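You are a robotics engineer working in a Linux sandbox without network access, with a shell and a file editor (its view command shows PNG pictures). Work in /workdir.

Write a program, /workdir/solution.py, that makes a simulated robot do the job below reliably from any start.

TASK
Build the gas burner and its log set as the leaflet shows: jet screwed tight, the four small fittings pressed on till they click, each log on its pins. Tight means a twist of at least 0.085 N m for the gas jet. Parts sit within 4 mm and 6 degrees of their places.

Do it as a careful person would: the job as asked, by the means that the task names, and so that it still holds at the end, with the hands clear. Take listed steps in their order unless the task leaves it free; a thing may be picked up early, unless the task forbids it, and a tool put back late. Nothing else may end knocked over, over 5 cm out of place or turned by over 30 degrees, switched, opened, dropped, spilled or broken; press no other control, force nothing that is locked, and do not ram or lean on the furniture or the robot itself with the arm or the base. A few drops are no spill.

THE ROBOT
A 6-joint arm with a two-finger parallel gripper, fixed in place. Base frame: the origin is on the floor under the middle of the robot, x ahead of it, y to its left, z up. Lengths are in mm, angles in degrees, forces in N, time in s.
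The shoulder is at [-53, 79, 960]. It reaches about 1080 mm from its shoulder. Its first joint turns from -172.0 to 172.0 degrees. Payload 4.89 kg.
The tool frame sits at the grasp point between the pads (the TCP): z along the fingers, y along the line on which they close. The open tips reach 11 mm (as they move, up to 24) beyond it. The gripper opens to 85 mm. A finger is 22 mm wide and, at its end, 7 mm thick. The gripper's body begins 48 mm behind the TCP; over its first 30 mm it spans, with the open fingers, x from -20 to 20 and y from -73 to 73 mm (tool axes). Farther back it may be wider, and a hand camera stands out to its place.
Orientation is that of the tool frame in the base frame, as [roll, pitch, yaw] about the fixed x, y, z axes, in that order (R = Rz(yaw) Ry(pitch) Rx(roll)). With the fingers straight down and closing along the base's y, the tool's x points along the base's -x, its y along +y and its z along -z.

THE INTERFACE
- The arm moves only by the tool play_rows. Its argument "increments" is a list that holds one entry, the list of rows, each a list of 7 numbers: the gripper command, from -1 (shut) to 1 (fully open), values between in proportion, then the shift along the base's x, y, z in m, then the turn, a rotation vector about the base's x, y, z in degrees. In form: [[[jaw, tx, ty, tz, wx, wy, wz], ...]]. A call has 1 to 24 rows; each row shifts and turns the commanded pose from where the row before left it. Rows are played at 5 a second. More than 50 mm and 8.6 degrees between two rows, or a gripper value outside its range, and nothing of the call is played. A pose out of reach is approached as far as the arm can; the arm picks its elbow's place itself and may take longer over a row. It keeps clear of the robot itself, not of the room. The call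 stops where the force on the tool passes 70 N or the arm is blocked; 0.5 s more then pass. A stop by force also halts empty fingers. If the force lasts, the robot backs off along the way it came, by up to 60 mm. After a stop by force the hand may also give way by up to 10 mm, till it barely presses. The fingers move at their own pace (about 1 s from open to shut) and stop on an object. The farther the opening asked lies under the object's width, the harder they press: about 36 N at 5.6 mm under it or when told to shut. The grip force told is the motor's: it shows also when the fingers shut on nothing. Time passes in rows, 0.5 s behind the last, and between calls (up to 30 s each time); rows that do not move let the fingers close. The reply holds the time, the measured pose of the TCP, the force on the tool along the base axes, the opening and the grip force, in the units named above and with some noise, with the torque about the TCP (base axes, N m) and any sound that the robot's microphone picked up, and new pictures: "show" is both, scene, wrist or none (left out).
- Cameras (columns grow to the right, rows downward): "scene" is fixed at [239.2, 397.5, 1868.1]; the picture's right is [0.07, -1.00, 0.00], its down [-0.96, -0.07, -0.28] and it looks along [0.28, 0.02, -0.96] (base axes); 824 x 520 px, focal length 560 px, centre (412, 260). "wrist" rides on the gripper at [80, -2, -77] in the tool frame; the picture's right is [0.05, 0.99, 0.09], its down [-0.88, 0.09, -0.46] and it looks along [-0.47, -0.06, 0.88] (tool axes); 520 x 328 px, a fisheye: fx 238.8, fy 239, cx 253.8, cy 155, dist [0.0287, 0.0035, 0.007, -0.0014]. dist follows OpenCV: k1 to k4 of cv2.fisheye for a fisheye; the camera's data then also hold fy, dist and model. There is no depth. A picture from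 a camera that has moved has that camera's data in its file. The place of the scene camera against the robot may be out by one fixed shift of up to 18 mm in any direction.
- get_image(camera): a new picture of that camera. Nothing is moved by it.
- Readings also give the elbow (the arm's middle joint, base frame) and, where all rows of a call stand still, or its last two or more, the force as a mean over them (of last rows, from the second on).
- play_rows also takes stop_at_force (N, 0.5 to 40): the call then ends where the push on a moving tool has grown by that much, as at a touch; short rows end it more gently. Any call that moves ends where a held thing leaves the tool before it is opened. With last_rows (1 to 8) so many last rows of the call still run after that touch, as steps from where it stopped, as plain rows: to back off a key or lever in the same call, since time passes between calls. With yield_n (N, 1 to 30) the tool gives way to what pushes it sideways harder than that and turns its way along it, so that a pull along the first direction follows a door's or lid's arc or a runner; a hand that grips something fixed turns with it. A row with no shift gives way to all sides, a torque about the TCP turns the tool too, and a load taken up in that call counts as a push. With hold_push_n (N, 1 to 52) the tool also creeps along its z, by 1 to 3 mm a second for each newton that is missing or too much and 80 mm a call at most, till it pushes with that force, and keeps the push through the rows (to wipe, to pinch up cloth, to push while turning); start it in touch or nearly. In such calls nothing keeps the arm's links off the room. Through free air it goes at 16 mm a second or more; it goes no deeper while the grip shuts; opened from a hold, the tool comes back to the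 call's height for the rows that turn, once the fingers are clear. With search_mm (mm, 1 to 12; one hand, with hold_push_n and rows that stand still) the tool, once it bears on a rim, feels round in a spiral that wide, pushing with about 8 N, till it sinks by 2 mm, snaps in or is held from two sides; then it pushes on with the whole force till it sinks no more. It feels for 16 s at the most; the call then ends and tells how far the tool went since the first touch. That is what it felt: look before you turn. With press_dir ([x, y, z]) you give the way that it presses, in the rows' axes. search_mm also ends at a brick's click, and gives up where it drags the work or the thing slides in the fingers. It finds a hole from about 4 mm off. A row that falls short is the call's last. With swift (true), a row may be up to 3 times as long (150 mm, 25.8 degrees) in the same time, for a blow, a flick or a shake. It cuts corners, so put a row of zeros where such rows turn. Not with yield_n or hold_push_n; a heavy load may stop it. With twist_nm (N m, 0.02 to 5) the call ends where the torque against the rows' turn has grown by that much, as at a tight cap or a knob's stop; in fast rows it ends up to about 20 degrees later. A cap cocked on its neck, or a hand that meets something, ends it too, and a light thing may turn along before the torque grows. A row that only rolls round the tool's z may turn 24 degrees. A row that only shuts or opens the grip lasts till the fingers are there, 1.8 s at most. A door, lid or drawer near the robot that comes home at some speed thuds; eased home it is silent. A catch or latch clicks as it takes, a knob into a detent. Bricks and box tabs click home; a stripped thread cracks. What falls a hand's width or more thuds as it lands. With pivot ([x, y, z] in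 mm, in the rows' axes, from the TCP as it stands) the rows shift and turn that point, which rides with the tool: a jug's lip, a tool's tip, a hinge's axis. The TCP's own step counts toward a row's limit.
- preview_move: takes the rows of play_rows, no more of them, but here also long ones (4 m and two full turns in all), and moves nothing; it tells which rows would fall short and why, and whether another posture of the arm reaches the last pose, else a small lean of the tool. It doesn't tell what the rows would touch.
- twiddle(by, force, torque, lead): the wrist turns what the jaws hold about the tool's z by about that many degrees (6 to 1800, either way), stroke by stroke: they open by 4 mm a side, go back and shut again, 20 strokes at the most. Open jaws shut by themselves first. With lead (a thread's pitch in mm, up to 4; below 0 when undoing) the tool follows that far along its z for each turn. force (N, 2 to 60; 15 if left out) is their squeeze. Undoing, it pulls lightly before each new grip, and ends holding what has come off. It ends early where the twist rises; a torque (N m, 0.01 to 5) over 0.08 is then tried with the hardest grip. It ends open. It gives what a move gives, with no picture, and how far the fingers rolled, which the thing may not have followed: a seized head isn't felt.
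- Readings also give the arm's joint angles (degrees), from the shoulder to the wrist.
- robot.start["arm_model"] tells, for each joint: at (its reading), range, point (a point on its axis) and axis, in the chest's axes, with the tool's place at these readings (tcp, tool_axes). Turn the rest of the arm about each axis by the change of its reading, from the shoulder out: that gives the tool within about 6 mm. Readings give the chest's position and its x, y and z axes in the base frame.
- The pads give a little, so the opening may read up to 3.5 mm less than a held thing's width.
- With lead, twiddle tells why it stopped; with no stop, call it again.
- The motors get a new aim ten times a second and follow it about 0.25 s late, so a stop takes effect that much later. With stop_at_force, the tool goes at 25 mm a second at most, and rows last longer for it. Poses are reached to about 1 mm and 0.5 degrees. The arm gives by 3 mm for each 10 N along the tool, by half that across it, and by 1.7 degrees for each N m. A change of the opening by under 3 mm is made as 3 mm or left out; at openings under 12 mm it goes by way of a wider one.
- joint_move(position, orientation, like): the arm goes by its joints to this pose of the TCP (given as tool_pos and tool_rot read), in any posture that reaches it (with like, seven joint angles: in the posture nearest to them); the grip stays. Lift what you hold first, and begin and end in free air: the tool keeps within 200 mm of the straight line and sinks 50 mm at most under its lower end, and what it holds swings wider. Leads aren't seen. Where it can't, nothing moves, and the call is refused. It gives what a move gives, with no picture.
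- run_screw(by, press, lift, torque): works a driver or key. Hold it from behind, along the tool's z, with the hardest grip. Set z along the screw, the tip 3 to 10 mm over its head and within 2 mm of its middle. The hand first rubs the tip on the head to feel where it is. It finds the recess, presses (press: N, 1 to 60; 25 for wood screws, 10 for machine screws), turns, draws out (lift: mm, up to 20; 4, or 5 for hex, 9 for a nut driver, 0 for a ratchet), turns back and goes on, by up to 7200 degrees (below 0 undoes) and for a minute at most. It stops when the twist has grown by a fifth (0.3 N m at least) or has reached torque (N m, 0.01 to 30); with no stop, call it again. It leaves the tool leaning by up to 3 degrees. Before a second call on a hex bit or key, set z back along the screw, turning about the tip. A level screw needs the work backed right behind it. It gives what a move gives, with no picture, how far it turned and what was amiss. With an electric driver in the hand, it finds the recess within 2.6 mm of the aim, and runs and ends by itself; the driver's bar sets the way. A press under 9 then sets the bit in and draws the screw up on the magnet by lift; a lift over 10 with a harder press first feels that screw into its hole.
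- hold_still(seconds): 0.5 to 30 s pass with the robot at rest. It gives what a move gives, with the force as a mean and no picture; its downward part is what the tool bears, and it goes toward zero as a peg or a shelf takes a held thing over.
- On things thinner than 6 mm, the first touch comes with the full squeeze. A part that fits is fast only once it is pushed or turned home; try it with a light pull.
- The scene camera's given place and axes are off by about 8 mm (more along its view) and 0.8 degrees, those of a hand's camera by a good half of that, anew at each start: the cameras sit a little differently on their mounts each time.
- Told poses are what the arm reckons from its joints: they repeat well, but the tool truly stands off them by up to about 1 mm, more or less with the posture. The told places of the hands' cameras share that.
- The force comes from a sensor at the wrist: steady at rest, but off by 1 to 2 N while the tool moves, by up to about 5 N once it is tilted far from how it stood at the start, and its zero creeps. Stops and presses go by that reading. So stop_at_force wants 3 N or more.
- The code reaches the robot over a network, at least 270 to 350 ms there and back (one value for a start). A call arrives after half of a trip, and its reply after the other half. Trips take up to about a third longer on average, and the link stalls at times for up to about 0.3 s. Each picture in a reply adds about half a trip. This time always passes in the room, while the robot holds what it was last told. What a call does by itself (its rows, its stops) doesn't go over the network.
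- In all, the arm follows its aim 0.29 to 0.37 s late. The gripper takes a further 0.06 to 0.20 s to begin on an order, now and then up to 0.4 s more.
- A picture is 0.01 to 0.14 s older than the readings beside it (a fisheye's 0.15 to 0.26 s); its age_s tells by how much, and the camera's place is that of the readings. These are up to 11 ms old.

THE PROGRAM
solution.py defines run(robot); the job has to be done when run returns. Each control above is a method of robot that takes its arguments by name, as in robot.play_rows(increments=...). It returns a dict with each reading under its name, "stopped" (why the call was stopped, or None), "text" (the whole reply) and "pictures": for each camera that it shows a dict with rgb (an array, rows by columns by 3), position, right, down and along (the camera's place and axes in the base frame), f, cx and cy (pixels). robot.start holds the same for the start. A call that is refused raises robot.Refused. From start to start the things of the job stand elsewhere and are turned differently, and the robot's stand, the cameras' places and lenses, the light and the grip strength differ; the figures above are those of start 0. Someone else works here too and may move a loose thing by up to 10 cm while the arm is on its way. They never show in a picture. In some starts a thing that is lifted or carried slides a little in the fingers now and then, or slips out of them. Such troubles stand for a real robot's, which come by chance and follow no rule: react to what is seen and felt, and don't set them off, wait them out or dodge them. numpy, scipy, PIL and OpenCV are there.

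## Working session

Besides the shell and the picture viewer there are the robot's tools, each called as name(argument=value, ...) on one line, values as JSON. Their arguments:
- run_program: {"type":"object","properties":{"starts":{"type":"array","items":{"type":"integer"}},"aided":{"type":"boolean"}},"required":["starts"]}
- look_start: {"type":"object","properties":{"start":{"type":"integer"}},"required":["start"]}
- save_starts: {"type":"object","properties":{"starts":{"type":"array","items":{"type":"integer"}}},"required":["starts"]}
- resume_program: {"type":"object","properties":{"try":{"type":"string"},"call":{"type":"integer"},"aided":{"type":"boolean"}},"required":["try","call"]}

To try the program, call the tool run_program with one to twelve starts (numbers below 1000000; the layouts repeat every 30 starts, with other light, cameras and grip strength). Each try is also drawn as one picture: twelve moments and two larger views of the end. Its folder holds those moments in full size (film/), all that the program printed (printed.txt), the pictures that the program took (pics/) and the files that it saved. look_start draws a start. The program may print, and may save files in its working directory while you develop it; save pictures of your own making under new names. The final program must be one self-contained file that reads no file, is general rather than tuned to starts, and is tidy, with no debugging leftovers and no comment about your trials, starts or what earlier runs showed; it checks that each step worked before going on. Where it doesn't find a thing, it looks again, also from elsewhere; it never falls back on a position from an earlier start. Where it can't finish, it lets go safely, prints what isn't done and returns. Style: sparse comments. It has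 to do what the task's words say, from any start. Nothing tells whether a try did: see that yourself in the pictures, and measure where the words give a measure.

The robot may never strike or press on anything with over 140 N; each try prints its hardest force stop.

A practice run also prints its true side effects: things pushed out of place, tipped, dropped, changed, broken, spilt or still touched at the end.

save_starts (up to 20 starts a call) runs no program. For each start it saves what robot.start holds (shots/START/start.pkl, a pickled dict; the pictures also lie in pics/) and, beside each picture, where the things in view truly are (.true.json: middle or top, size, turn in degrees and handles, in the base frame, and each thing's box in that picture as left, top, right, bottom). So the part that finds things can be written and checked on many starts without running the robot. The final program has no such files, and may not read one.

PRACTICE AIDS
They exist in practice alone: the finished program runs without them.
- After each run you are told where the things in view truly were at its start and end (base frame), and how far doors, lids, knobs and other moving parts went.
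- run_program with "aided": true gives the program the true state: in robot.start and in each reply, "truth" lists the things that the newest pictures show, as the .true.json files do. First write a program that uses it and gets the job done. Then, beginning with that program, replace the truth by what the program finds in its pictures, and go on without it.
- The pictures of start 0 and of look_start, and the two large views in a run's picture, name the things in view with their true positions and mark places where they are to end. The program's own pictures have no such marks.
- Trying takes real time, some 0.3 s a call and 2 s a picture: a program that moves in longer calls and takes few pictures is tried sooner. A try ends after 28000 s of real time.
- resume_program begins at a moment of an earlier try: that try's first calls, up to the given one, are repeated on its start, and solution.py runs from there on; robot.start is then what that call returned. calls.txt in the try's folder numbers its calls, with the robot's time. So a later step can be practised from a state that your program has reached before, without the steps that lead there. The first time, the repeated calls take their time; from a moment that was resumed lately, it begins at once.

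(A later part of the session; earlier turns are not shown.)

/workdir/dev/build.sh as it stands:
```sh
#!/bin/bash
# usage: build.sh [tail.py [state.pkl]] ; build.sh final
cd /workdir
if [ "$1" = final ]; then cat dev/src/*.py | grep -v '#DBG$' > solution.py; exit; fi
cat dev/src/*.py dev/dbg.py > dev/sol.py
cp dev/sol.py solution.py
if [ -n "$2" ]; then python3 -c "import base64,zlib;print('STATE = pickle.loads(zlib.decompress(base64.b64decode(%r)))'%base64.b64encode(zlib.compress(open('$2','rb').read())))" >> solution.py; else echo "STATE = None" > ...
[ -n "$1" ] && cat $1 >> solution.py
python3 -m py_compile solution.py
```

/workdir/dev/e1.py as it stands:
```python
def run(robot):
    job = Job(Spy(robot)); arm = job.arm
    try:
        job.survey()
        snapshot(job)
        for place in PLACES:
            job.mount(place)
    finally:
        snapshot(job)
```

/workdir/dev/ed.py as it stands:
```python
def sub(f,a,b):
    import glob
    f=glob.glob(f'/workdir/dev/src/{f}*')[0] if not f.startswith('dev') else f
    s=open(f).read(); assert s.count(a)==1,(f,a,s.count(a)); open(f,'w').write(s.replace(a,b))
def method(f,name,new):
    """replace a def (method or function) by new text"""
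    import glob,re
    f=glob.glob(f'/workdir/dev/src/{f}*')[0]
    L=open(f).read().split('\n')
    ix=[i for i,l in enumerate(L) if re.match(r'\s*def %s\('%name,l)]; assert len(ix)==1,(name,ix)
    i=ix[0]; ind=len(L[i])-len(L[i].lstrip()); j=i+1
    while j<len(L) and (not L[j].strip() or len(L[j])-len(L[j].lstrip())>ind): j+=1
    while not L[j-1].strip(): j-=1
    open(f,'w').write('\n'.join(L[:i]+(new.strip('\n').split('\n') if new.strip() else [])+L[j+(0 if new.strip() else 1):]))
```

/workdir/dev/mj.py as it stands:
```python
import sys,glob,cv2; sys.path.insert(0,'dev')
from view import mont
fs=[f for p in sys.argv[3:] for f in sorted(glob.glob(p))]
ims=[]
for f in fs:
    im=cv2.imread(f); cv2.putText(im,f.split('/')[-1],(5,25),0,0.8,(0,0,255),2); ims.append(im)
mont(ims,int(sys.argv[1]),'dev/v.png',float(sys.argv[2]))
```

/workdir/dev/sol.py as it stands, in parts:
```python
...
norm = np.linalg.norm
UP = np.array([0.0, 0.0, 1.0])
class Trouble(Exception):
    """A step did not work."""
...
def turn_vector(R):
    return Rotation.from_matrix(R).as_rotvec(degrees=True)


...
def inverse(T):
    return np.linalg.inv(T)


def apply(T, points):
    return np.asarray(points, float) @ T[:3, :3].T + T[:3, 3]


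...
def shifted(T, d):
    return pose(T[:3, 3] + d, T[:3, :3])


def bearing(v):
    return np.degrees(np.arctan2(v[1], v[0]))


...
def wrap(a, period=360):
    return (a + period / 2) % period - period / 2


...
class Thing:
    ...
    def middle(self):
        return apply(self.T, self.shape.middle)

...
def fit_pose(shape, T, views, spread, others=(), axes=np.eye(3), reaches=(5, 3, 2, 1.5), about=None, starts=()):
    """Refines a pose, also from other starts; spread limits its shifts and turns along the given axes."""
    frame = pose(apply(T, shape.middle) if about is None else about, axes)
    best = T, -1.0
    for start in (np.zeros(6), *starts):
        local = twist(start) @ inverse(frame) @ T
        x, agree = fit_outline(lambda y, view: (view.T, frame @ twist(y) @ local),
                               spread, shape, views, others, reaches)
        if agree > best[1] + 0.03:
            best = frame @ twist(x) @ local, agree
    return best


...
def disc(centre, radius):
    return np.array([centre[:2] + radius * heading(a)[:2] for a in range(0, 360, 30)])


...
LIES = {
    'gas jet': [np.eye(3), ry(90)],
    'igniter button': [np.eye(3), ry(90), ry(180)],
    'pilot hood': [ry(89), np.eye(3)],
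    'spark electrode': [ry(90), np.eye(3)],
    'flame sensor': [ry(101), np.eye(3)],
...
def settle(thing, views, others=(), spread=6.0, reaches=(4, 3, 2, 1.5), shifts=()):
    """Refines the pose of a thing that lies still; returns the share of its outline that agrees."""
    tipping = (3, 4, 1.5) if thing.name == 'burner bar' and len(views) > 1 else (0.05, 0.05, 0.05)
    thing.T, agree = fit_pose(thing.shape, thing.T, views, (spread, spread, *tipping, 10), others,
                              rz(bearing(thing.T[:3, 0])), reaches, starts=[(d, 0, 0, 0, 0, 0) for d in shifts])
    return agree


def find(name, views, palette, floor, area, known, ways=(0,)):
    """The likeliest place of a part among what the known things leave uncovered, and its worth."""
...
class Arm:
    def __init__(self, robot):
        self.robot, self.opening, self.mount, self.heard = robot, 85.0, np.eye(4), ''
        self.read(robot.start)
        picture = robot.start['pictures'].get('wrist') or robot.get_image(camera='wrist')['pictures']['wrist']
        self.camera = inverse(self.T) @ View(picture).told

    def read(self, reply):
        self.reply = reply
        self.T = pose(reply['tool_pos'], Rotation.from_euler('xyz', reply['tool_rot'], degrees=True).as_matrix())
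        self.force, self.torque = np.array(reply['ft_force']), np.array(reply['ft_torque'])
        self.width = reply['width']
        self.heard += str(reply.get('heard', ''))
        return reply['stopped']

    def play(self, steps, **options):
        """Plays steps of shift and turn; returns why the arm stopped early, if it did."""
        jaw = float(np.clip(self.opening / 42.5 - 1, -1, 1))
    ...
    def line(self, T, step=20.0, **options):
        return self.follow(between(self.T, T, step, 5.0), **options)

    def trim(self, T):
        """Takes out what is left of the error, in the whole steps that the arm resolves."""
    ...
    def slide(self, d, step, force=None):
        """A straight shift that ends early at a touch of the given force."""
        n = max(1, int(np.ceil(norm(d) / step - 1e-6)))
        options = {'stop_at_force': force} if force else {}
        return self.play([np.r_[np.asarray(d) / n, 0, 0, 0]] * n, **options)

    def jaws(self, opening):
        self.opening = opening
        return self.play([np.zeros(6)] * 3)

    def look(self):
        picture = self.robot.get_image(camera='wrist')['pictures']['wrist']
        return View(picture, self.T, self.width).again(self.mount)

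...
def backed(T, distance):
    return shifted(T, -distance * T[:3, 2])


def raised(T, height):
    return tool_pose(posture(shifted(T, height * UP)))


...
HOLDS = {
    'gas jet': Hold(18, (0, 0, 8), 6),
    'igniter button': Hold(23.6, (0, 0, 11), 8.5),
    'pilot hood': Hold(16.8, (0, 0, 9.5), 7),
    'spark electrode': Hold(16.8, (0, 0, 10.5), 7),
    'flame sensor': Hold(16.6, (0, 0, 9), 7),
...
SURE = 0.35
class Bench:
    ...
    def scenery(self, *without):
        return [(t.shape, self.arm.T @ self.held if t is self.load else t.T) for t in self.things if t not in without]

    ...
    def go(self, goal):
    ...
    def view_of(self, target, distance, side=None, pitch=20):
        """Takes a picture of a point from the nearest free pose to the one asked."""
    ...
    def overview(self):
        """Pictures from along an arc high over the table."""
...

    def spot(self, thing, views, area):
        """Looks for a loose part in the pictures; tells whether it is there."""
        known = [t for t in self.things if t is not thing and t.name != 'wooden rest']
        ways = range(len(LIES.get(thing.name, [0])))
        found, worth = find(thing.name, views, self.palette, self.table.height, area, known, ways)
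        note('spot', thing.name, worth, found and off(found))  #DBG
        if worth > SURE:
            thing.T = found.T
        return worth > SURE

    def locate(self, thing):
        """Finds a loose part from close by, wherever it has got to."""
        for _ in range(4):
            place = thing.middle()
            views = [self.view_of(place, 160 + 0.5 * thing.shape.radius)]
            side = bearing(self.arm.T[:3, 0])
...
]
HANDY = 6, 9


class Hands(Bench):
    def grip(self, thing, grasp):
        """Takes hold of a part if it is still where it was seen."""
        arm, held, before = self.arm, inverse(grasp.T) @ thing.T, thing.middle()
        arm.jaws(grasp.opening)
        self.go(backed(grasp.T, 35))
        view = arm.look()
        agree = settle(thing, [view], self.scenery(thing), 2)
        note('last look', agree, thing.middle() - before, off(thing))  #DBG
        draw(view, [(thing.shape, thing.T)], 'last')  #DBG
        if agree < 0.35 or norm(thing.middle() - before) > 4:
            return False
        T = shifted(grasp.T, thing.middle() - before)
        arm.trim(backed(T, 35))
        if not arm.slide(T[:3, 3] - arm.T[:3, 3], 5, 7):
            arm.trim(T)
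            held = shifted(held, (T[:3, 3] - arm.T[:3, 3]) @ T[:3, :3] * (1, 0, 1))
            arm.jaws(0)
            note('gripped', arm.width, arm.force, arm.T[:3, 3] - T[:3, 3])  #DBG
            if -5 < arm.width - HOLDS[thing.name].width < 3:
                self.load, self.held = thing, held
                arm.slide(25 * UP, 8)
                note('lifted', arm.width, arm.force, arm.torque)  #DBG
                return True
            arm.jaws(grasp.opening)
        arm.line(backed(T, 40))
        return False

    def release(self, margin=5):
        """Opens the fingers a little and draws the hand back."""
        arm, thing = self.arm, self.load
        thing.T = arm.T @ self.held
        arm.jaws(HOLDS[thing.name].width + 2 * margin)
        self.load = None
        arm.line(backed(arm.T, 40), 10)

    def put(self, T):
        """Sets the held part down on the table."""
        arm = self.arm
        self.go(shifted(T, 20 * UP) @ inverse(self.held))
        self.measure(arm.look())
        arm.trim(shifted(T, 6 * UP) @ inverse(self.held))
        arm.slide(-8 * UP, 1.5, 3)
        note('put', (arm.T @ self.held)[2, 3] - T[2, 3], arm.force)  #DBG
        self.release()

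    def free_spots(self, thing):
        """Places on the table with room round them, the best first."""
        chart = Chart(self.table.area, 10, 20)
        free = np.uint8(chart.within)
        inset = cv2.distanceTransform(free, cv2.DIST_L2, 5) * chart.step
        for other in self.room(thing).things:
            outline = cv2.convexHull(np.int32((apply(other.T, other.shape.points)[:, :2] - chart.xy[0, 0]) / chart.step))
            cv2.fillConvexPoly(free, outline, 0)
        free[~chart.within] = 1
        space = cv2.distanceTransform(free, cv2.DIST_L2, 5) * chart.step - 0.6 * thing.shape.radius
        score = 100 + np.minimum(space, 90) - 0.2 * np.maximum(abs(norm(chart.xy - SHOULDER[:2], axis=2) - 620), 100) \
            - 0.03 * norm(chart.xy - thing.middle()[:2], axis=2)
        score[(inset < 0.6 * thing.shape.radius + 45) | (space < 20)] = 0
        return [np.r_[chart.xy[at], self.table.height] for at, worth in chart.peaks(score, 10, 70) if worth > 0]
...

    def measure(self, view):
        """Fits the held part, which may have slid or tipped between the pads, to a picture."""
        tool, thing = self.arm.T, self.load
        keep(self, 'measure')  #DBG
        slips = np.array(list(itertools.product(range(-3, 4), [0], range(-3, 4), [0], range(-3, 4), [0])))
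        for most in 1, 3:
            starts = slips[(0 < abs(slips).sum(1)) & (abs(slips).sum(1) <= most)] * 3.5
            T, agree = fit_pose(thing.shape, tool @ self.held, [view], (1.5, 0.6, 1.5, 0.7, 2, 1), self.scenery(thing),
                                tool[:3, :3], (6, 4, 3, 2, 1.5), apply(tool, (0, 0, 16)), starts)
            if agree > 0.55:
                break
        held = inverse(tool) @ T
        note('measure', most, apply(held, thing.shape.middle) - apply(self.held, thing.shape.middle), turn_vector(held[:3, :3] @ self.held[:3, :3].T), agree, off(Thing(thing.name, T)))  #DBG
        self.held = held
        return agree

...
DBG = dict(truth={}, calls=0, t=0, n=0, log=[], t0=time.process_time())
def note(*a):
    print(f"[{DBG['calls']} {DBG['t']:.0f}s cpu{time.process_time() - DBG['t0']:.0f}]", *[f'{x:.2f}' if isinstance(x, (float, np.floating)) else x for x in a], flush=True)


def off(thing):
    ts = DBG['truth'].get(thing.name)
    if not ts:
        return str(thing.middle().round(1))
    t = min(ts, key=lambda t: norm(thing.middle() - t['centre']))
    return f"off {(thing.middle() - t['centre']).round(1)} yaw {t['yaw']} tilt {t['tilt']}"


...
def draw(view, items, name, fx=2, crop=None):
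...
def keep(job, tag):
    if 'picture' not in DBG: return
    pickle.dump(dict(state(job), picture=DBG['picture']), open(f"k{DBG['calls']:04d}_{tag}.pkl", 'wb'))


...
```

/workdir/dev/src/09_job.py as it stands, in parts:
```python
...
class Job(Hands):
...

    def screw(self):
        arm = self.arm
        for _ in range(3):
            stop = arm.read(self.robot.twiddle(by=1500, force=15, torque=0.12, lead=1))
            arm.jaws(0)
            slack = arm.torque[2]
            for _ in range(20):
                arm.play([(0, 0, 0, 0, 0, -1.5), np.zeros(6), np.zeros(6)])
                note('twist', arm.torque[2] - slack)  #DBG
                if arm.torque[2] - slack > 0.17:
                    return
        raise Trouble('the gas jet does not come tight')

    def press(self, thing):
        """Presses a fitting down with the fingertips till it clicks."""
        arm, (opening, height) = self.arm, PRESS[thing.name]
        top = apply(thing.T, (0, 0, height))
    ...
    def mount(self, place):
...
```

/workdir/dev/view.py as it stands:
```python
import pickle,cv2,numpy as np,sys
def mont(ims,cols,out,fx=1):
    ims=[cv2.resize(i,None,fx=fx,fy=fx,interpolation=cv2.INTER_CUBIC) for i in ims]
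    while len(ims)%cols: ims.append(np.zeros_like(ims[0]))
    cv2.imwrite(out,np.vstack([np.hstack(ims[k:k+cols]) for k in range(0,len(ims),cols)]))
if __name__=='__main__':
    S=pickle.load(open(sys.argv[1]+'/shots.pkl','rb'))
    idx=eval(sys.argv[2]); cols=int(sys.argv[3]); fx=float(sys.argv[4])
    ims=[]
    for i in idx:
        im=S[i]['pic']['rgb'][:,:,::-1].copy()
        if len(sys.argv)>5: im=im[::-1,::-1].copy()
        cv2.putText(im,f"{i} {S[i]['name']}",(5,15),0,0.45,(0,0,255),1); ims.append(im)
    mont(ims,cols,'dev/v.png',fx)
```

```bash
cd /workdir; python3 - <<'E'
import sys; sys.path.insert(0,'dev')
from ed import *
sub('03',"if agree > best[1] + 0.03:","if agree > best[1] + 0.05:")
method('08','measure','''
    def measure(self, view):
        """Fits the held part, which may have slid or tipped between the pads, to a picture."""
        tool, thing = self.arm.T, self.load
        keep(self, 'measure')  #DBG
        for starts in SLIDES:
            T, agree = fit_pose(thing.shape, tool @ self.held, [view], (0.5, 0.6, 1, 0.7, 1, 1), self.scenery(thing),
                                tool[:3, :3], (5, 4, 3, 2, 1.5), apply(tool, (0, 0, 16)), starts)
            if agree > 0.5:
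                break
        held = inverse(tool) @ T
        note('measure', len(starts), apply(held, thing.shape.middle) - apply(self.held, thing.shape.middle), turn_vector(held[:3, :3] @ self.held[:3, :3].T), agree, off(Thing(thing.name, T)))  #DBG
        if agree > 0.3:
            self.held = held
''')
sub('08',"HANDY = 6, 9\n","""HANDY = 6, 9
SLIDES = ([(0, 0, z, 0, tip, 0) for z, tip in ((3.5, 0), (7, 0), (0, 4), (0, -4))],
          [(x, 0, z, 0, tip, 0) for x in range(-8, 9, 4) for z in (-4, 0, 5, 10) for tip in range(-12, 13, 6)])
""")
# arm: slipping
sub('05',"""        self.robot, self.opening, self.mount, self.heard = robot, 85.0, np.eye(4), ''
""","""        self.robot, self.opening, self.mount = robot, 85.0, np.eye(4)
        self.heard, self.holding = '', 0
""")
sub('05',"""        self.heard += str(reply.get('heard', ''))
""","""        self.heard += str(reply.get('heard', ''))
        if self.holding and (self.width < self.holding - 5 or 'left the tool' in str(reply['stopped'])):
            self.holding = 0
            raise Trouble('the part slipped out of the fingers')
""")
sub('05',"        self.reply = reply\n","")
sub('08',"""                self.load, self.held = thing, held
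""","""                self.load, self.held, arm.holding = thing, held, arm.width
""")
sub('08',"agree = settle(thing, [view], self.scenery(thing), 2)","agree = settle(thing, [view], self.scenery(thing), 2, shifts=() if thing.name in LIES else (-3.5, 3.5))")
sub('08',"if agree < 0.35 or norm(thing.middle() - before) > 4:","if agree < 0.4 or norm(thing.middle() - before) > 5:")
method('08','release','''
    def release(self, margin=5):
        """Opens the fingers a little and draws the hand back."""
        arm, thing = self.arm, self.load
        thing.T, arm.holding, self.load = arm.T @ self.held, 0, None
        arm.jaws(max(arm.width, HOLDS[thing.name].width) + 2 * margin)
        arm.line(backed(arm.T, 40), 10)
''')
method('08','put','''
    def put(self, T):
        """Sets the held part down on the table."""
        arm = self.arm
        self.go(shifted(T, 30 * UP) @ inverse(self.held))
        self.measure(arm.look())
        arm.trim(shifted(T, 25 * UP) @ inverse(self.held))
        arm.slide(-19 * UP, 4, 4) or arm.slide(-8 * UP, 1.5, 3)
        note('put', (arm.T @ self.held)[2, 3] - T[2, 3], arm.force)  #DBG
        self.release()

    def recover(self):
        """Frees the hand after a step that went wrong."""
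        arm, thing = self.arm, self.load
        arm.play([np.zeros(6)] * 5)
        if thing and arm.width > 2:
            arm.slide(30 * UP, 4, 25)
            self.put(thing.T)
        elif thing:
            fall = apply(arm.T @ self.held, thing.shape.middle) - thing.middle()
            thing.T, self.load = shifted(thing.T, fall * (1, 1, 0)), None
        arm.line(raised(arm.T, 50))
''')
method('07','spot','''
    def spot(self, thing, views, area):
        """Looks for a loose part in the pictures; tells whether it is there."""
        known = [t for t in self.things if t is not thing and t.name != 'wooden rest']
        ways = range(len(LIES.get(thing.name, [0])))
        found, worth = find(thing.name, views, self.palette, self.table.height, area, known, ways)
        note('spot', thing.name, worth, found and off(found))  #DBG
        if worth > SURE:
            thing.T = found.T
            if thing.name not in LIES:
                agree = settle(thing, views, self.scenery(thing), 2, shifts=(-12, -8, -4, 4, 8, 12))
                note('settled', agree, off(thing))  #DBG
        draw(views[0], [(thing.shape, thing.T)], 'spot')  #DBG
        return worth > SURE
''')
method('07','locate','''
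    def close_views(self, thing):
        """Pictures of a part from close by, a long one lying across the first."""
        side = bearing(self.arm.T[:3, 0])
        if thing.name not in LIES:
            side += wrap(bearing(thing.T[:3, 1]) - side, 180)
        views = [self.view_of(thing.middle(), 160 + 0.4 * thing.shape.radius, side)]
        if thing.name == 'burner bar':
            side = bearing(self.arm.T[:3, 0])
            views += [self.view_of(apply(thing.T, (x, 0, 10)), 190, side + x, -5) for x in (-90, 90)]
        return views

    def locate(self, thing):
        """Finds a loose part from close by, wherever it has got to."""
        self.arm.opening = 85
        for _ in range(4):
            place, views = thing.middle(), self.close_views(thing)
            if not self.spot(thing, views, disc(place, 40)):
                side = bearing(self.arm.T[:3, 0])
                views += [self.view_of(place, 300, side + veer) for veer in (0, 90)]
                if not self.spot(thing, views, disc(place, 200)) \\
                        and not self.spot(thing, self.overview()[0], self.table.area):
                    break
            elif norm(thing.middle() - place) < 25:
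                return
        raise Trouble(f'the {thing.name} is not to be seen')
''')
sub('07',"        self.arm.opening = 85\n","")
method('09','screw','''
    def screw(self):
        arm = self.arm
        arm.holding = 0
        for _ in range(6):
            if not arm.read(self.robot.twiddle(by=1500, force=15, torque=0.12, lead=1)):
                continue
            arm.jaws(0)
            slack = arm.torque[2]
            for _ in range(20):
                arm.play([(0, 0, 0, 0, 0, -1.5), np.zeros(6), np.zeros(6)])
                note('twist', arm.torque[2] - slack)  #DBG
                if arm.torque[2] - slack > 0.17:
                    return
        raise Trouble('the gas jet does not come tight')
''')
open('dev/src/09_job.py','a').write('''
    def build(self, place):
        for attempt in range(4):
            try:
                return self.mount(place)
            except Trouble as trouble:
                print(f'{place.name}: {trouble}')
                self.recover()
        raise Trouble(f'the {place.name} could not be mounted')
''')
E
sed -i 's/job.mount(place)/job.build(place)/' dev/e1.py; dev/build.sh dev/e1.py; grep -n "twiddle" runs/027_start*/printed.txt | cut -c1-260
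```

```text
runs/027_start0/printed.txt:31:[47 184s cpu24]    > twiddle  {'fingers rolled': 1050.0, 'strokes': 7} [0.0, -0.4, 0.2] 28.20
runs/027_start0/printed.txt:52:[69 238s cpu24]    > twiddle the twist at the wrist rose to the torque asked for {'fingers rolled': 1.0, 'strokes': 2} [0.4, 0.2, 0.0] 28.20
runs/027_start2/printed.txt:32:[47 184s cpu25]    > twiddle  {'fingers rolled': 930.0, 'strokes': 6} [-0.8, -0.4, 0.5] 27.90
runs/027_start2/printed.txt:53:[69 243s cpu25]    > twiddle the twist at the wrist rose to the torque asked for {'fingers rolled': 106.0, 'strokes': 3} [0.2, 0.2, 0.1] 28.30
runs/027_start3/printed.txt:31:[49 190s cpu25]    > twiddle  {'fingers rolled': 930.0, 'strokes': 6} [-0.5, -0.2, -0.3] 28.10
runs/027_start3/printed.txt:52:[71 248s cpu25]    > twiddle the twist at the wrist rose to the torque asked for {'fingers rolled': 106.0, 'strokes': 3} [0.1, -0.6, 0.3] 28.10
```

run_program(starts=[0,2,3], aided=true)

```text
start 0: the program crashed; ended at 1037 s after 435 calls; force stops 0; side effects: none; picture: runs/028_start0/film.png
truly, at the start (base frame, mm): burner bar middle [358.0, 583.0, 753.0], turned 38.0 degrees; grate bar middle [644.0, 172.0, 777.0], turned -55.0 degrees; grate bar middle [684.0, 84.0, 777.0], turned 147.0 degrees; oak log middle [347.0, 880.0, 763.0], turned 57.0 degrees; ash log middle [300.0, 670.0, 763.0], turned -119.0 degrees; birch log middle [758.0, 82.0, 750.0], turned -135.0 degrees; charred log middle [733.0, 479.0, 750.0], turned 140.0 degrees; birch log middle [863.0, 312.0, 750.0], turned -46.0 degrees; gas jet middle [510.0, 183.0, 748.0], turned 144.0 degrees; pilot hood middle [882.0, 36.0, 747.0], turned 69.0 degrees; spark electrode middle [790.0, 294.0, 747.0], turned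 -168.0 degrees; flame sensor middle [486.0, 270.0, 745.0], turned -173.0 degrees; igniter button middle [564.0, 219.0, 749.0], turned -146.0 degrees; wooden rest middle [341.0, 561.0, 742.0], turned -49.0 degrees; burner pan middle [541.0, 431.0, 763.0], turned -52.0 degrees
truly, at the end (base frame, mm): burner bar middle [554.0, 444.0, 783.0], turned -53.0 degrees; grate bar middle [506.0, 506.0, 793.0], turned -52.0 degrees; grate bar middle [604.0, 379.0, 793.0], turned -52.0 degrees; oak log middle [347.0, 880.0, 763.0], turned 57.0 degrees; ash log middle [520.0, 415.0, 835.0], turned -52.0 degrees; birch log middle [758.0, 82.0, 750.0], turned -135.0 degrees; charred log middle [733.0, 479.0, 750.0], turned 140.0 degrees; birch log middle [863.0, 312.0, 750.0], turned -46.0 degrees; gas jet middle [481.0, 539.0, 770.0], turned 7.0 degrees; pilot hood middle [421.0, 446.0, 776.0], turned 142.0 degrees; spark electrode middle [448.0, 410.0, 778.0], turned -85.0 degrees; flame sensor middle [476.0, 375.0, 780.0], turned -85.0 degrees; igniter button middle [540.0, 291.0, 769.0], turned -64.0 degrees; wooden rest middle [341.0, 561.0, 742.0], turned -49.0 degrees
 10.  -0.2] yaw 57.0 tilt 0
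[381 904s cpu43] spot oak log 0.91 off [-0.5 -0.6 -0.2] yaw 57.0 tilt 0
[381 904s cpu44] settled 0.78 off [-0.5 -0.6 -0.2] yaw 57.0 tilt 0
oak log: the oak log is not to be seen
[385 914s cpu44] spot oak log 0.20 off [-20.  -31.1  -0.2] yaw 57.0 tilt 0
[389 923s cpu44] spot oak log 0.90 off [-0.4 -0.4 -0.2] yaw 57.0 tilt 0
[389 923s cpu45] settled 0.78 off [-0.4 -0.4 -0.2] yaw 57.0 tilt 0
[391 929s cpu45] spot oak log 0.21 off [ 6.   9.5 -0.2] yaw 57.0 tilt 0
[395 938s cpu45] spot oak log 0.93 off [-0.5 -0.5 -0.2] yaw 57.0 tilt 0
[395 938s cpu46] settled 0.80 off [-0.5 -0.5 -0.2] yaw 57.0 tilt 0
[397 944s cpu46] spot oak log 0.21 off [ 6.2 10.2 -0.2] yaw 57.0 tilt 0
[401 953s cpu47] spot oak log 0.93 off [-0.7 -0.5 -0.2] yaw 57.0 tilt 0
[401 953s cpu47] settled 0.80 off [-0.7 -0.5 -0.2] yaw 57.0 tilt 0
[403 959s cpu47] spot oak log 0.23 off [ 6.3 10.  -0.2] yaw 57.0 tilt 0
[407 968s cpu48] spot oak log 0.97 off [-0.6 -0.7 -0.2] yaw 57.0 tilt 0
[407 968s cpu48] settled 0.83 off [-0.6 -0.7 -0.2] yaw 57.0 tilt 0
oak log: the oak log is not to be seen
[411 978s cpu48] spot oak log 0.25 off [ 6.5 10.2 -0.2] yaw 57.0 tilt 0
[415 987s cpu49] spot oak log 0.95 off [-0.5 -0.4 -0.2] yaw 57.0 tilt 0
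[415 987s cpu49] settled 0.81 off [-0.5 -0.4 -0.2] yaw 57.0 tilt 0
[417 993s cpu49] spot oak log 0.22 off [ 6.1  9.5 -0.2] yaw 57.0 tilt 0
[421 1002s cpu50] spot oak log 0.91 off [-0.4 -0.7 -0.2] yaw 57.0 tilt 0
[421 1002s cpu50] settled 0.78 off [-0.4 -0.7 -0.2] yaw 57.0 tilt 0
[423 1008s cpu50] spot oak log 0.22 off [ 6.4 10.3 -0.2] yaw 57.0 tilt 0
[427 1017s cpu51] spot oak log 0.92 off [-0.5 -0.4 -0.2] yaw 57.0 tilt 0
[427 1017s cpu51] settled 0.79 off [-0.5 -0.5 -0.2] yaw 57.0 tilt 0
[429 1023s cpu52] spot oak log 0.21 off [ 5.9  9.7 -0.2] yaw 57.0 tilt 0
[433 1032s cpu52] spot oak log 0.90 off [-0.5 -0.5 -0.2] yaw 57.0 tilt 0
[433 1032s cpu53] settled 0.77 off [-0.5 -0.5 -0.2] yaw 57.0 tilt 0
oak log: the oak log is not to be seen
[435 1037s cpu53] snapshot 
Traceback (most recent call last):
  File "solution.py", line 1602, in run
    job.build(place)
    ~~~~~~~~~^^^^^^^
  File "solution.py", line 1503, in build
    raise Trouble(f'the {place.name} could not be mounted')
<run_path>.Trouble: the oak log could not be mounted

start 2: the program crashed; ended at 1061 s after 445 calls; force stops 0; side effects: none; picture: runs/028_start2/film.png
truly, at the start (base frame, mm): burner bar middle [621.0, -212.0, 745.0], turned -49.0 degrees; grate bar middle [278.0, -549.0, 770.0], turned -114.0 degrees; grate bar middle [167.0, -612.0, 770.0], turned -167.0 degrees; oak log middle [894.0, -83.0, 755.0], turned -26.0 degrees; ash log middle [738.0, -119.0, 755.0], turned 136.0 degrees; birch log middle [106.0, -766.0, 743.0], turned -167.0 degrees; charred log middle [472.0, -781.0, 743.0], turned -139.0 degrees; birch log middle [331.0, -725.0, 743.0], turned -135.0 degrees; gas jet middle [55.0, -673.0, 740.0], turned 7.0 degrees; pilot hood middle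 [279.0, -381.0, 739.0], turned 104.0 degrees; spark electrode middle [400.0, -631.0, 739.0], turned -2.0 degrees; flame sensor middle [285.0, -486.0, 738.0], turned 137.0 degrees; igniter button middle [495.0, -630.0, 741.0], turned -89.0 degrees; burner pan middle [506.0, -397.0, 756.0], turned -133.0 degrees
truly, at the end (base frame, mm): burner bar middle [521.0, -407.0, 776.0], turned -132.0 degrees; grate bar middle [573.0, -350.0, 786.0], turned 48.0 degrees; grate bar middle [465.0, -468.0, 786.0], turned -133.0 degrees; oak log middle [894.0, -83.0, 755.0], turned -26.0 degrees; ash log middle [738.0, -119.0, 755.0], turned 136.0 degrees; birch log middle [106.0, -766.0, 743.0], turned -167.0 degrees; charred log middle [472.0, -781.0, 743.0], turned -139.0 degrees; birch log middle [331.0, -725.0, 743.0], turned -135.0 degrees; pilot hood middle [500.0, -276.0, 769.0], turned 64.0 degrees; spark electrode middle [470.0, -309.0, 771.0], turned -177.0 degrees; flame sensor middle [439.0, -342.0, 773.0], turned 168.0 degrees; igniter button middle [368.0, -420.0, 761.0], turned -129.0 degrees; wooden rest middle [661.0, -229.0, 735.0], turned -152.0 degrees
0
[389 915s cpu44] spot ash log 0.60 off [-0.9 -0.1  0.5] yaw 136.0 tilt 0
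[389 915s cpu44] settled 0.57 off [-1.  -0.   0.5] yaw 136.0 tilt 0
ash log: the ash log is not to be seen
[393 925s cpu44] spot ash log 0.31 off [ 4.2 -2.1  0.5] yaw 136.0 tilt 0
[397 934s cpu45] spot ash log 0.63 off [-0.9 -0.   0.5] yaw 136.0 tilt 0
[397 934s cpu45] settled 0.59 off [-1.  -0.   0.5] yaw 136.0 tilt 0
[400 946s cpu45] spot ash log 0.17 off [ 6.2 -7.4  0.5] yaw 136.0 tilt 0
[404 955s cpu46] spot ash log 0.65 off [-0.8  0.2  0.5] yaw 136.0 tilt 0
[404 955s cpu46] settled 0.65 off [-0.8  0.2  0.5] yaw 136.0 tilt 0
[406 961s cpu46] spot ash log 0.16 off [ 6.7 -7.5  0.5] yaw 136.0 tilt 0
[410 970s cpu47] spot ash log 0.59 off [-0.3  0.3  0.5] yaw 136.0 tilt 0
[410 970s cpu47] settled 0.57 off [-0.4  0.3  0.5] yaw 136.0 tilt 0
[412 976s cpu48] spot ash log 0.26 off [-8.2  7.3  0.5] yaw 136.0 tilt 0
[416 985s cpu48] spot ash log 0.64 off [-1.2  0.2  0.5] yaw 136.0 tilt 0
[416 985s cpu49] settled 0.59 off [-1.2  0.2  0.5] yaw 136.0 tilt 0
ash log: the ash log is not to be seen
[420 995s cpu49] spot ash log 0.31 off [ 1.  -0.7  0.5] yaw 136.0 tilt 0
[424 1004s cpu49] spot ash log 0.60 off [-1.   0.4  0.5] yaw 136.0 tilt 0
[424 1004s cpu50] settled 0.57 off [-1.   0.4  0.5] yaw 136.0 tilt 0
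[427 1016s cpu50] spot ash log 0.20 off [ 2.4 -4.2  0.5] yaw 136.0 tilt 0
[431 1025s cpu51] spot ash log 0.67 off [-0.3  0.1  0.5] yaw 136.0 tilt 0
[431 1025s cpu51] settled 0.65 off [-0.3  0.1  0.5] yaw 136.0 tilt 0
[433 1031s cpu51] spot ash log 0.25 off [-8.4  7.4  0.5] yaw 136.0 tilt 0
[437 1040s cpu52] spot ash log 0.60 off [-0.9 -0.2  0.5] yaw 136.0 tilt 0
[437 1040s cpu52] settled 0.57 off [-0.9 -0.2  0.5] yaw 136.0 tilt 0
[439 1046s cpu52] spot ash log 0.33 off [ 4.2 -2.2  0.5] yaw 136.0 tilt 0
[443 1055s cpu53] spot ash log 0.63 off [-1.1  0.   0.5] yaw 136.0 tilt 0
[443 1055s cpu53] settled 0.60 off [-1.1  0.   0.5] yaw 136.0 tilt 0
ash log: the ash log is not to be seen
[445 1060s cpu53] snapshot 
Traceback (most recent call last):
  File "solution.py", line 1602, in run
    job.build(place)
    ~~~~~~~~~^^^^^^^
  File "solution.py", line 1503, in build
    raise Trouble(f'the {place.name} could not be mounted')
<run_path>.Trouble: the ash log could not be mounted

start 3: the program ran to its end; ended at 1025 s after 456 calls; force stops 0; side effects: none; picture: runs/028_start3/film.png
truly, at the start (base frame, mm): 
truly, at the end (base frame, mm): 
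look 0.99 [ 0.03 -0.21 -0.  ] off [0.8 0.2 1.2] yaw 121.0 tilt 0
[412 938s cpu38] gripped 28.70 [-0.7 -1.3 -0.1] [-0.01 -0.15 -0.21]
[413 940s cpu38] lifted 28.70 [-0.4 -0.6 -1.6] [ 0.12 -0.06  0.  ]
[416 947s cpu38] register [ 0.23 -0.33  0.69] [-0.    0.    0.04] 0.79
[416 947s cpu38] measure 4 [ 0.17  0.29 -0.3 ] [ 0.01  0.39 -0.09] 0.99 off [ 105.1 -116.1   44.7] yaw 67.0 tilt 0
[419 952s cpu38] aligned 1.13 [ 0.43 -0.66 -0.36] [-0.03 -0.09  0.26]
[420 954s cpu38] snapshot 
[421 954s cpu38] register [-0.18 -0.06  0.05] [-0.    0.   -0.06] 0.81
[421 954s cpu39] measure 4 [ 0.22 -0.22 -0.03] [-0.14  0.08 -0.07] 0.99 off [ 105.8 -116.4   18.3] yaw 67.0 tilt 0
[422 956s cpu39] aligned 0.76 [-0.16  0.47  0.52] [ 0.08  0.02 -0.11]
[424 961s cpu39]    > play_rows stopped in row 14: TOUCH {} [-0.1, -0.7, 0.3] 28.70
[424 961s cpu39] ease 1.39 [0.2 0.3 1. ] [-0.04  0.09  0.01]
[429 969s cpu39] register [ 0.13  0.2  -0.04] [-0.   -0.    0.07] 0.86
[429 969s cpu39] check birch log [0.07 0.59 0.37] [ 0.18 -0.01 -0.12] 1.00 off [ 105.4 -116.3    0.7] yaw 67.0 tilt 0
[429 969s cpu39] snapshot 
[431 974s cpu39] spot charred log 1.15 off [0.9 1.  1.2] yaw 37.0 tilt 0
[431 974s cpu39] settled 0.98 off [0.9 1.  1.2] yaw 37.0 tilt 0
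[431 974s cpu39] plan charred log 0.01 [  3. 632. 765.   0.  90. 145.] [ 37. 608. 870.   0.  90.  -5.]
[434 982s cpu39] last look 1.00 [-0.1  -0.01 -0.  ] off [0.8 1.  1.2] yaw 37.0 tilt 0
[441 994s cpu39] gripped 28.70 [-0.5 -0.8 -0.1] [-0.42 -0.16 -0.2 ]
[442 996s cpu39] lifted 28.70 [-0.5 -1.1 -0.9] [ 0.18 -0.07 -0.02]
[445 1005s cpu40] register [ 0.04  0.04 -0.25] [-0.    0.    0.02] 0.90
[445 1005s cpu40] measure 4 [ 0.11  0.2  -0.16] [0.03 0.18 0.1 ] 0.99 off [-235.4  360.1  125.3] yaw 37.0 tilt 0
[447 1008s cpu40] aligned 0.93 [-0.03 -0.22 -0.1 ] [ 0.15 -0.11 -0.06]
[448 1010s cpu40] snapshot 
[449 1010s cpu40] register [-0.2  -0.1   0.09] [-0.   -0.   -0.02] 0.92
[449 1010s cpu40] measure 4 [0.25 0.05 0.25] [ 0.01 -0.13 -0.02] 1.00 off [-235.5  360.2   99.8] yaw 37.0 tilt 0
[449 1010s cpu40] aligned 0.33 [ 0.12 -0.16  0.26] [ 0.23 -0.21 -0.02]
[451 1016s cpu40]    > play_rows stopped in row 15: TOUCH {} [-0.5, -0.9, 0.9] 28.70
[451 1016s cpu40] ease 1.07 [0.6 0.5 1.7] [-0.1   0.1   0.02]
[456 1024s cpu40] register [-0.01  0.18 -0.35] [-0.   -0.   -0.01] 0.90
[456 1024s cpu40] check charred log [-0.08  0.09  0.54] [-0.06  0.04 -0.  ] 0.91 off [-235.7  360.5   81.2] yaw 37.0 tilt 0
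[456 1024s cpu40] snapshot 
[456 1024s cpu40] snapshot
```

View /workdir/runs/028_start3/film.png

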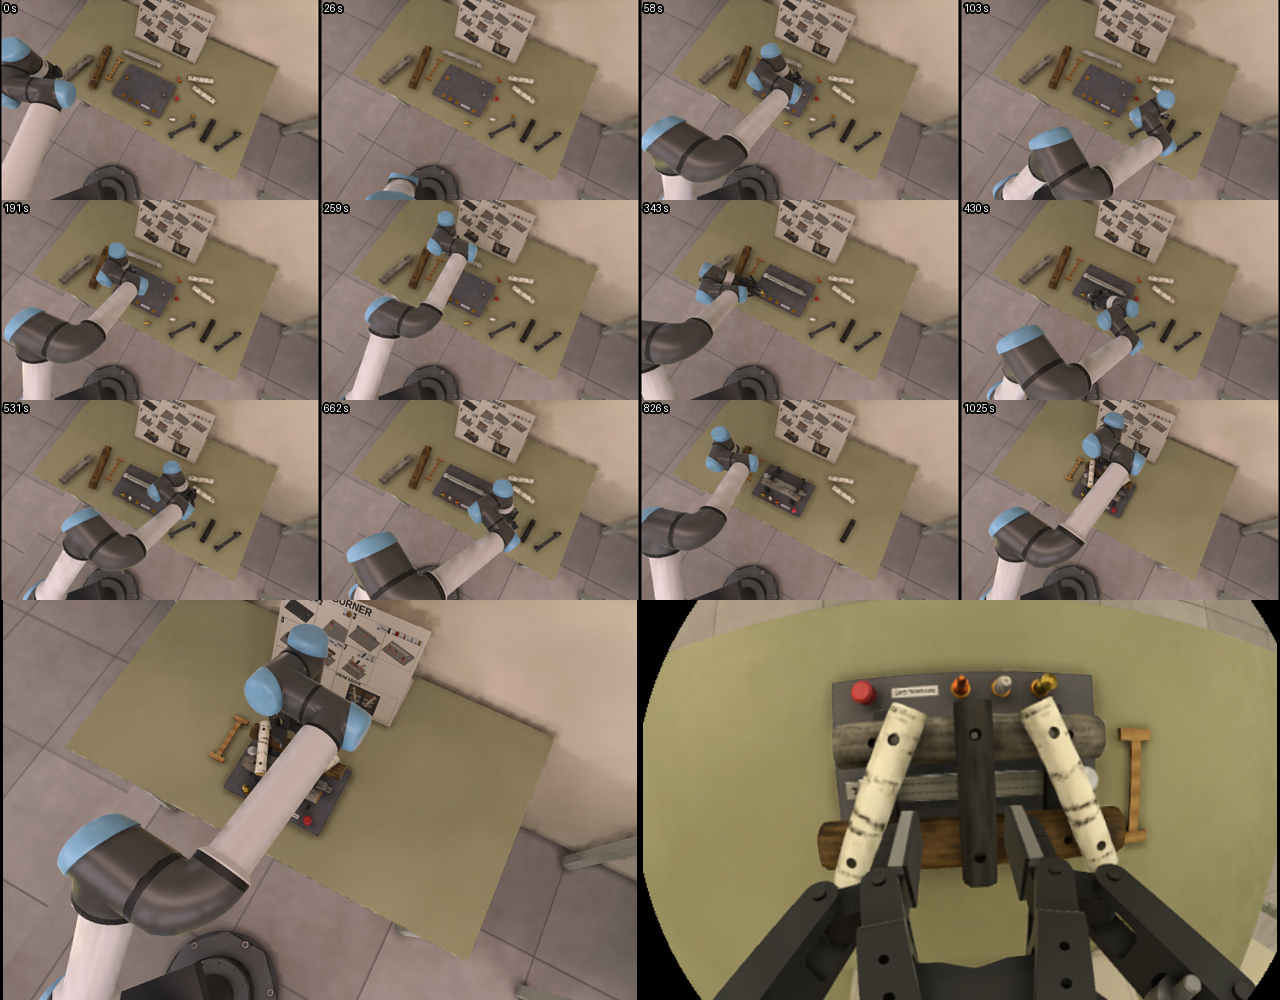

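```bash
cd /workdir; grep -E "check|^[a-z]|fetch" runs/028_start3/printed.txt | cut -c1-170; ls runs/028_start3/pics | tail -3; ls runs/028_start3/film; python3 dev/mj.py 2 0.7 runs/028_start0/d0385_spot.jpg runs/028_start0/d0391_spot.jpg runs/028_start2/d0400_spot.jpg runs/028_start2/d0412_spot.jpg
```

```text
[64 230s cpu19] check gas jet [0.01 0.09 0.1 ] [ 0.02 -0.01  0.03] 0.96 off [-272.8  347.2   -2.3] yaw 71.0 tilt 0
[101 308s cpu21] check burner bar [-0.32 -0.08  0.16] [-0.24 -0.01 -0.13] 0.98 off [ -40.7 -183.7   36.9] yaw 136.0 tilt 1
[146 394s cpu23] check pilot hood [-0.32  0.12  0.55] [-0.01 -0.02 -0.01] 0.89 off [-77.8 196.8  29.7] yaw 157.0 tilt 89
[184 470s cpu25] check spark electrode [-0.04 -0.11 -0.04] [ 0.1   0.21 -0.  ] 0.86 off [-176.3  190.4    8.4] yaw 65.0 tilt 90
[186 475s cpu27] fetch flame sensor (np.float64(1.1561055158580937), array([ 30., 776., 766.,  -6.,  99., -54.]), array([754.74, 307.82, 749.03]))
[240 584s cpu28] check flame sensor [-0.81 -0.44  0.02] [-0.05  0.26  0.01] 0.75 off [-272.3  127.9   11.2] yaw 61.0 tilt 100
[280 657s cpu30] check igniter button [-0.28  0.17  0.33] [ 0.25  0.13 -0.01] 1.00 off [-148.3  -22.2   21.5] yaw 151.0 tilt 0
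[303 702s cpu31] check grate bar [ 0.93 -0.31  0.63] [-0.15  0.29  0.14] 0.58 off [-159.   363.6   -9. ] yaw -84.0 tilt 0
[331 764s cpu32] check grate bar [-0.62  0.04 -0.15] [ 0.18 -0.34 -0.17] 0.65 off [-89.5  86.6 -74.2] yaw -106.0 tilt 0
[354 814s cpu34] check ash log [-0.29  0.12  0.  ] [ 0.44 -0.26  0.1 ] 0.80 off [ 315.3 -279.7   72.5] yaw 26.0 tilt 0
[376 861s cpu36] check oak log [-0.05  0.59  0.47] [ 0.1  -0.27 -0.33] 0.91 off [ 245.5 -184.6   72.8] yaw 54.0 tilt 0
[403 918s cpu37] check birch log [-0.39 -0.12  0.93] [ 0.23 -0.08  0.01] 1.00 off [-373.5  128.3   81. ] yaw 151.0 tilt 0
[429 969s cpu39] check birch log [0.07 0.59 0.37] [ 0.18 -0.01 -0.12] 1.00 off [ 105.4 -116.3    0.7] yaw 67.0 tilt 0
[456 1024s cpu40] check charred log [-0.08  0.09  0.54] [-0.06  0.04 -0.  ] 0.91 off [-235.7  360.5   81.2] yaw 37.0 tilt 0
493_wrist.png
500_wrist.json
500_wrist.png
00_0s.png
01_26s.png
02_58s.png
03_103s.png
04_191s.png
05_259s.png
06_343s.png
07_430s.png
08_531s.png
09_662s.png
10_826s.png
11_1025s.png
```

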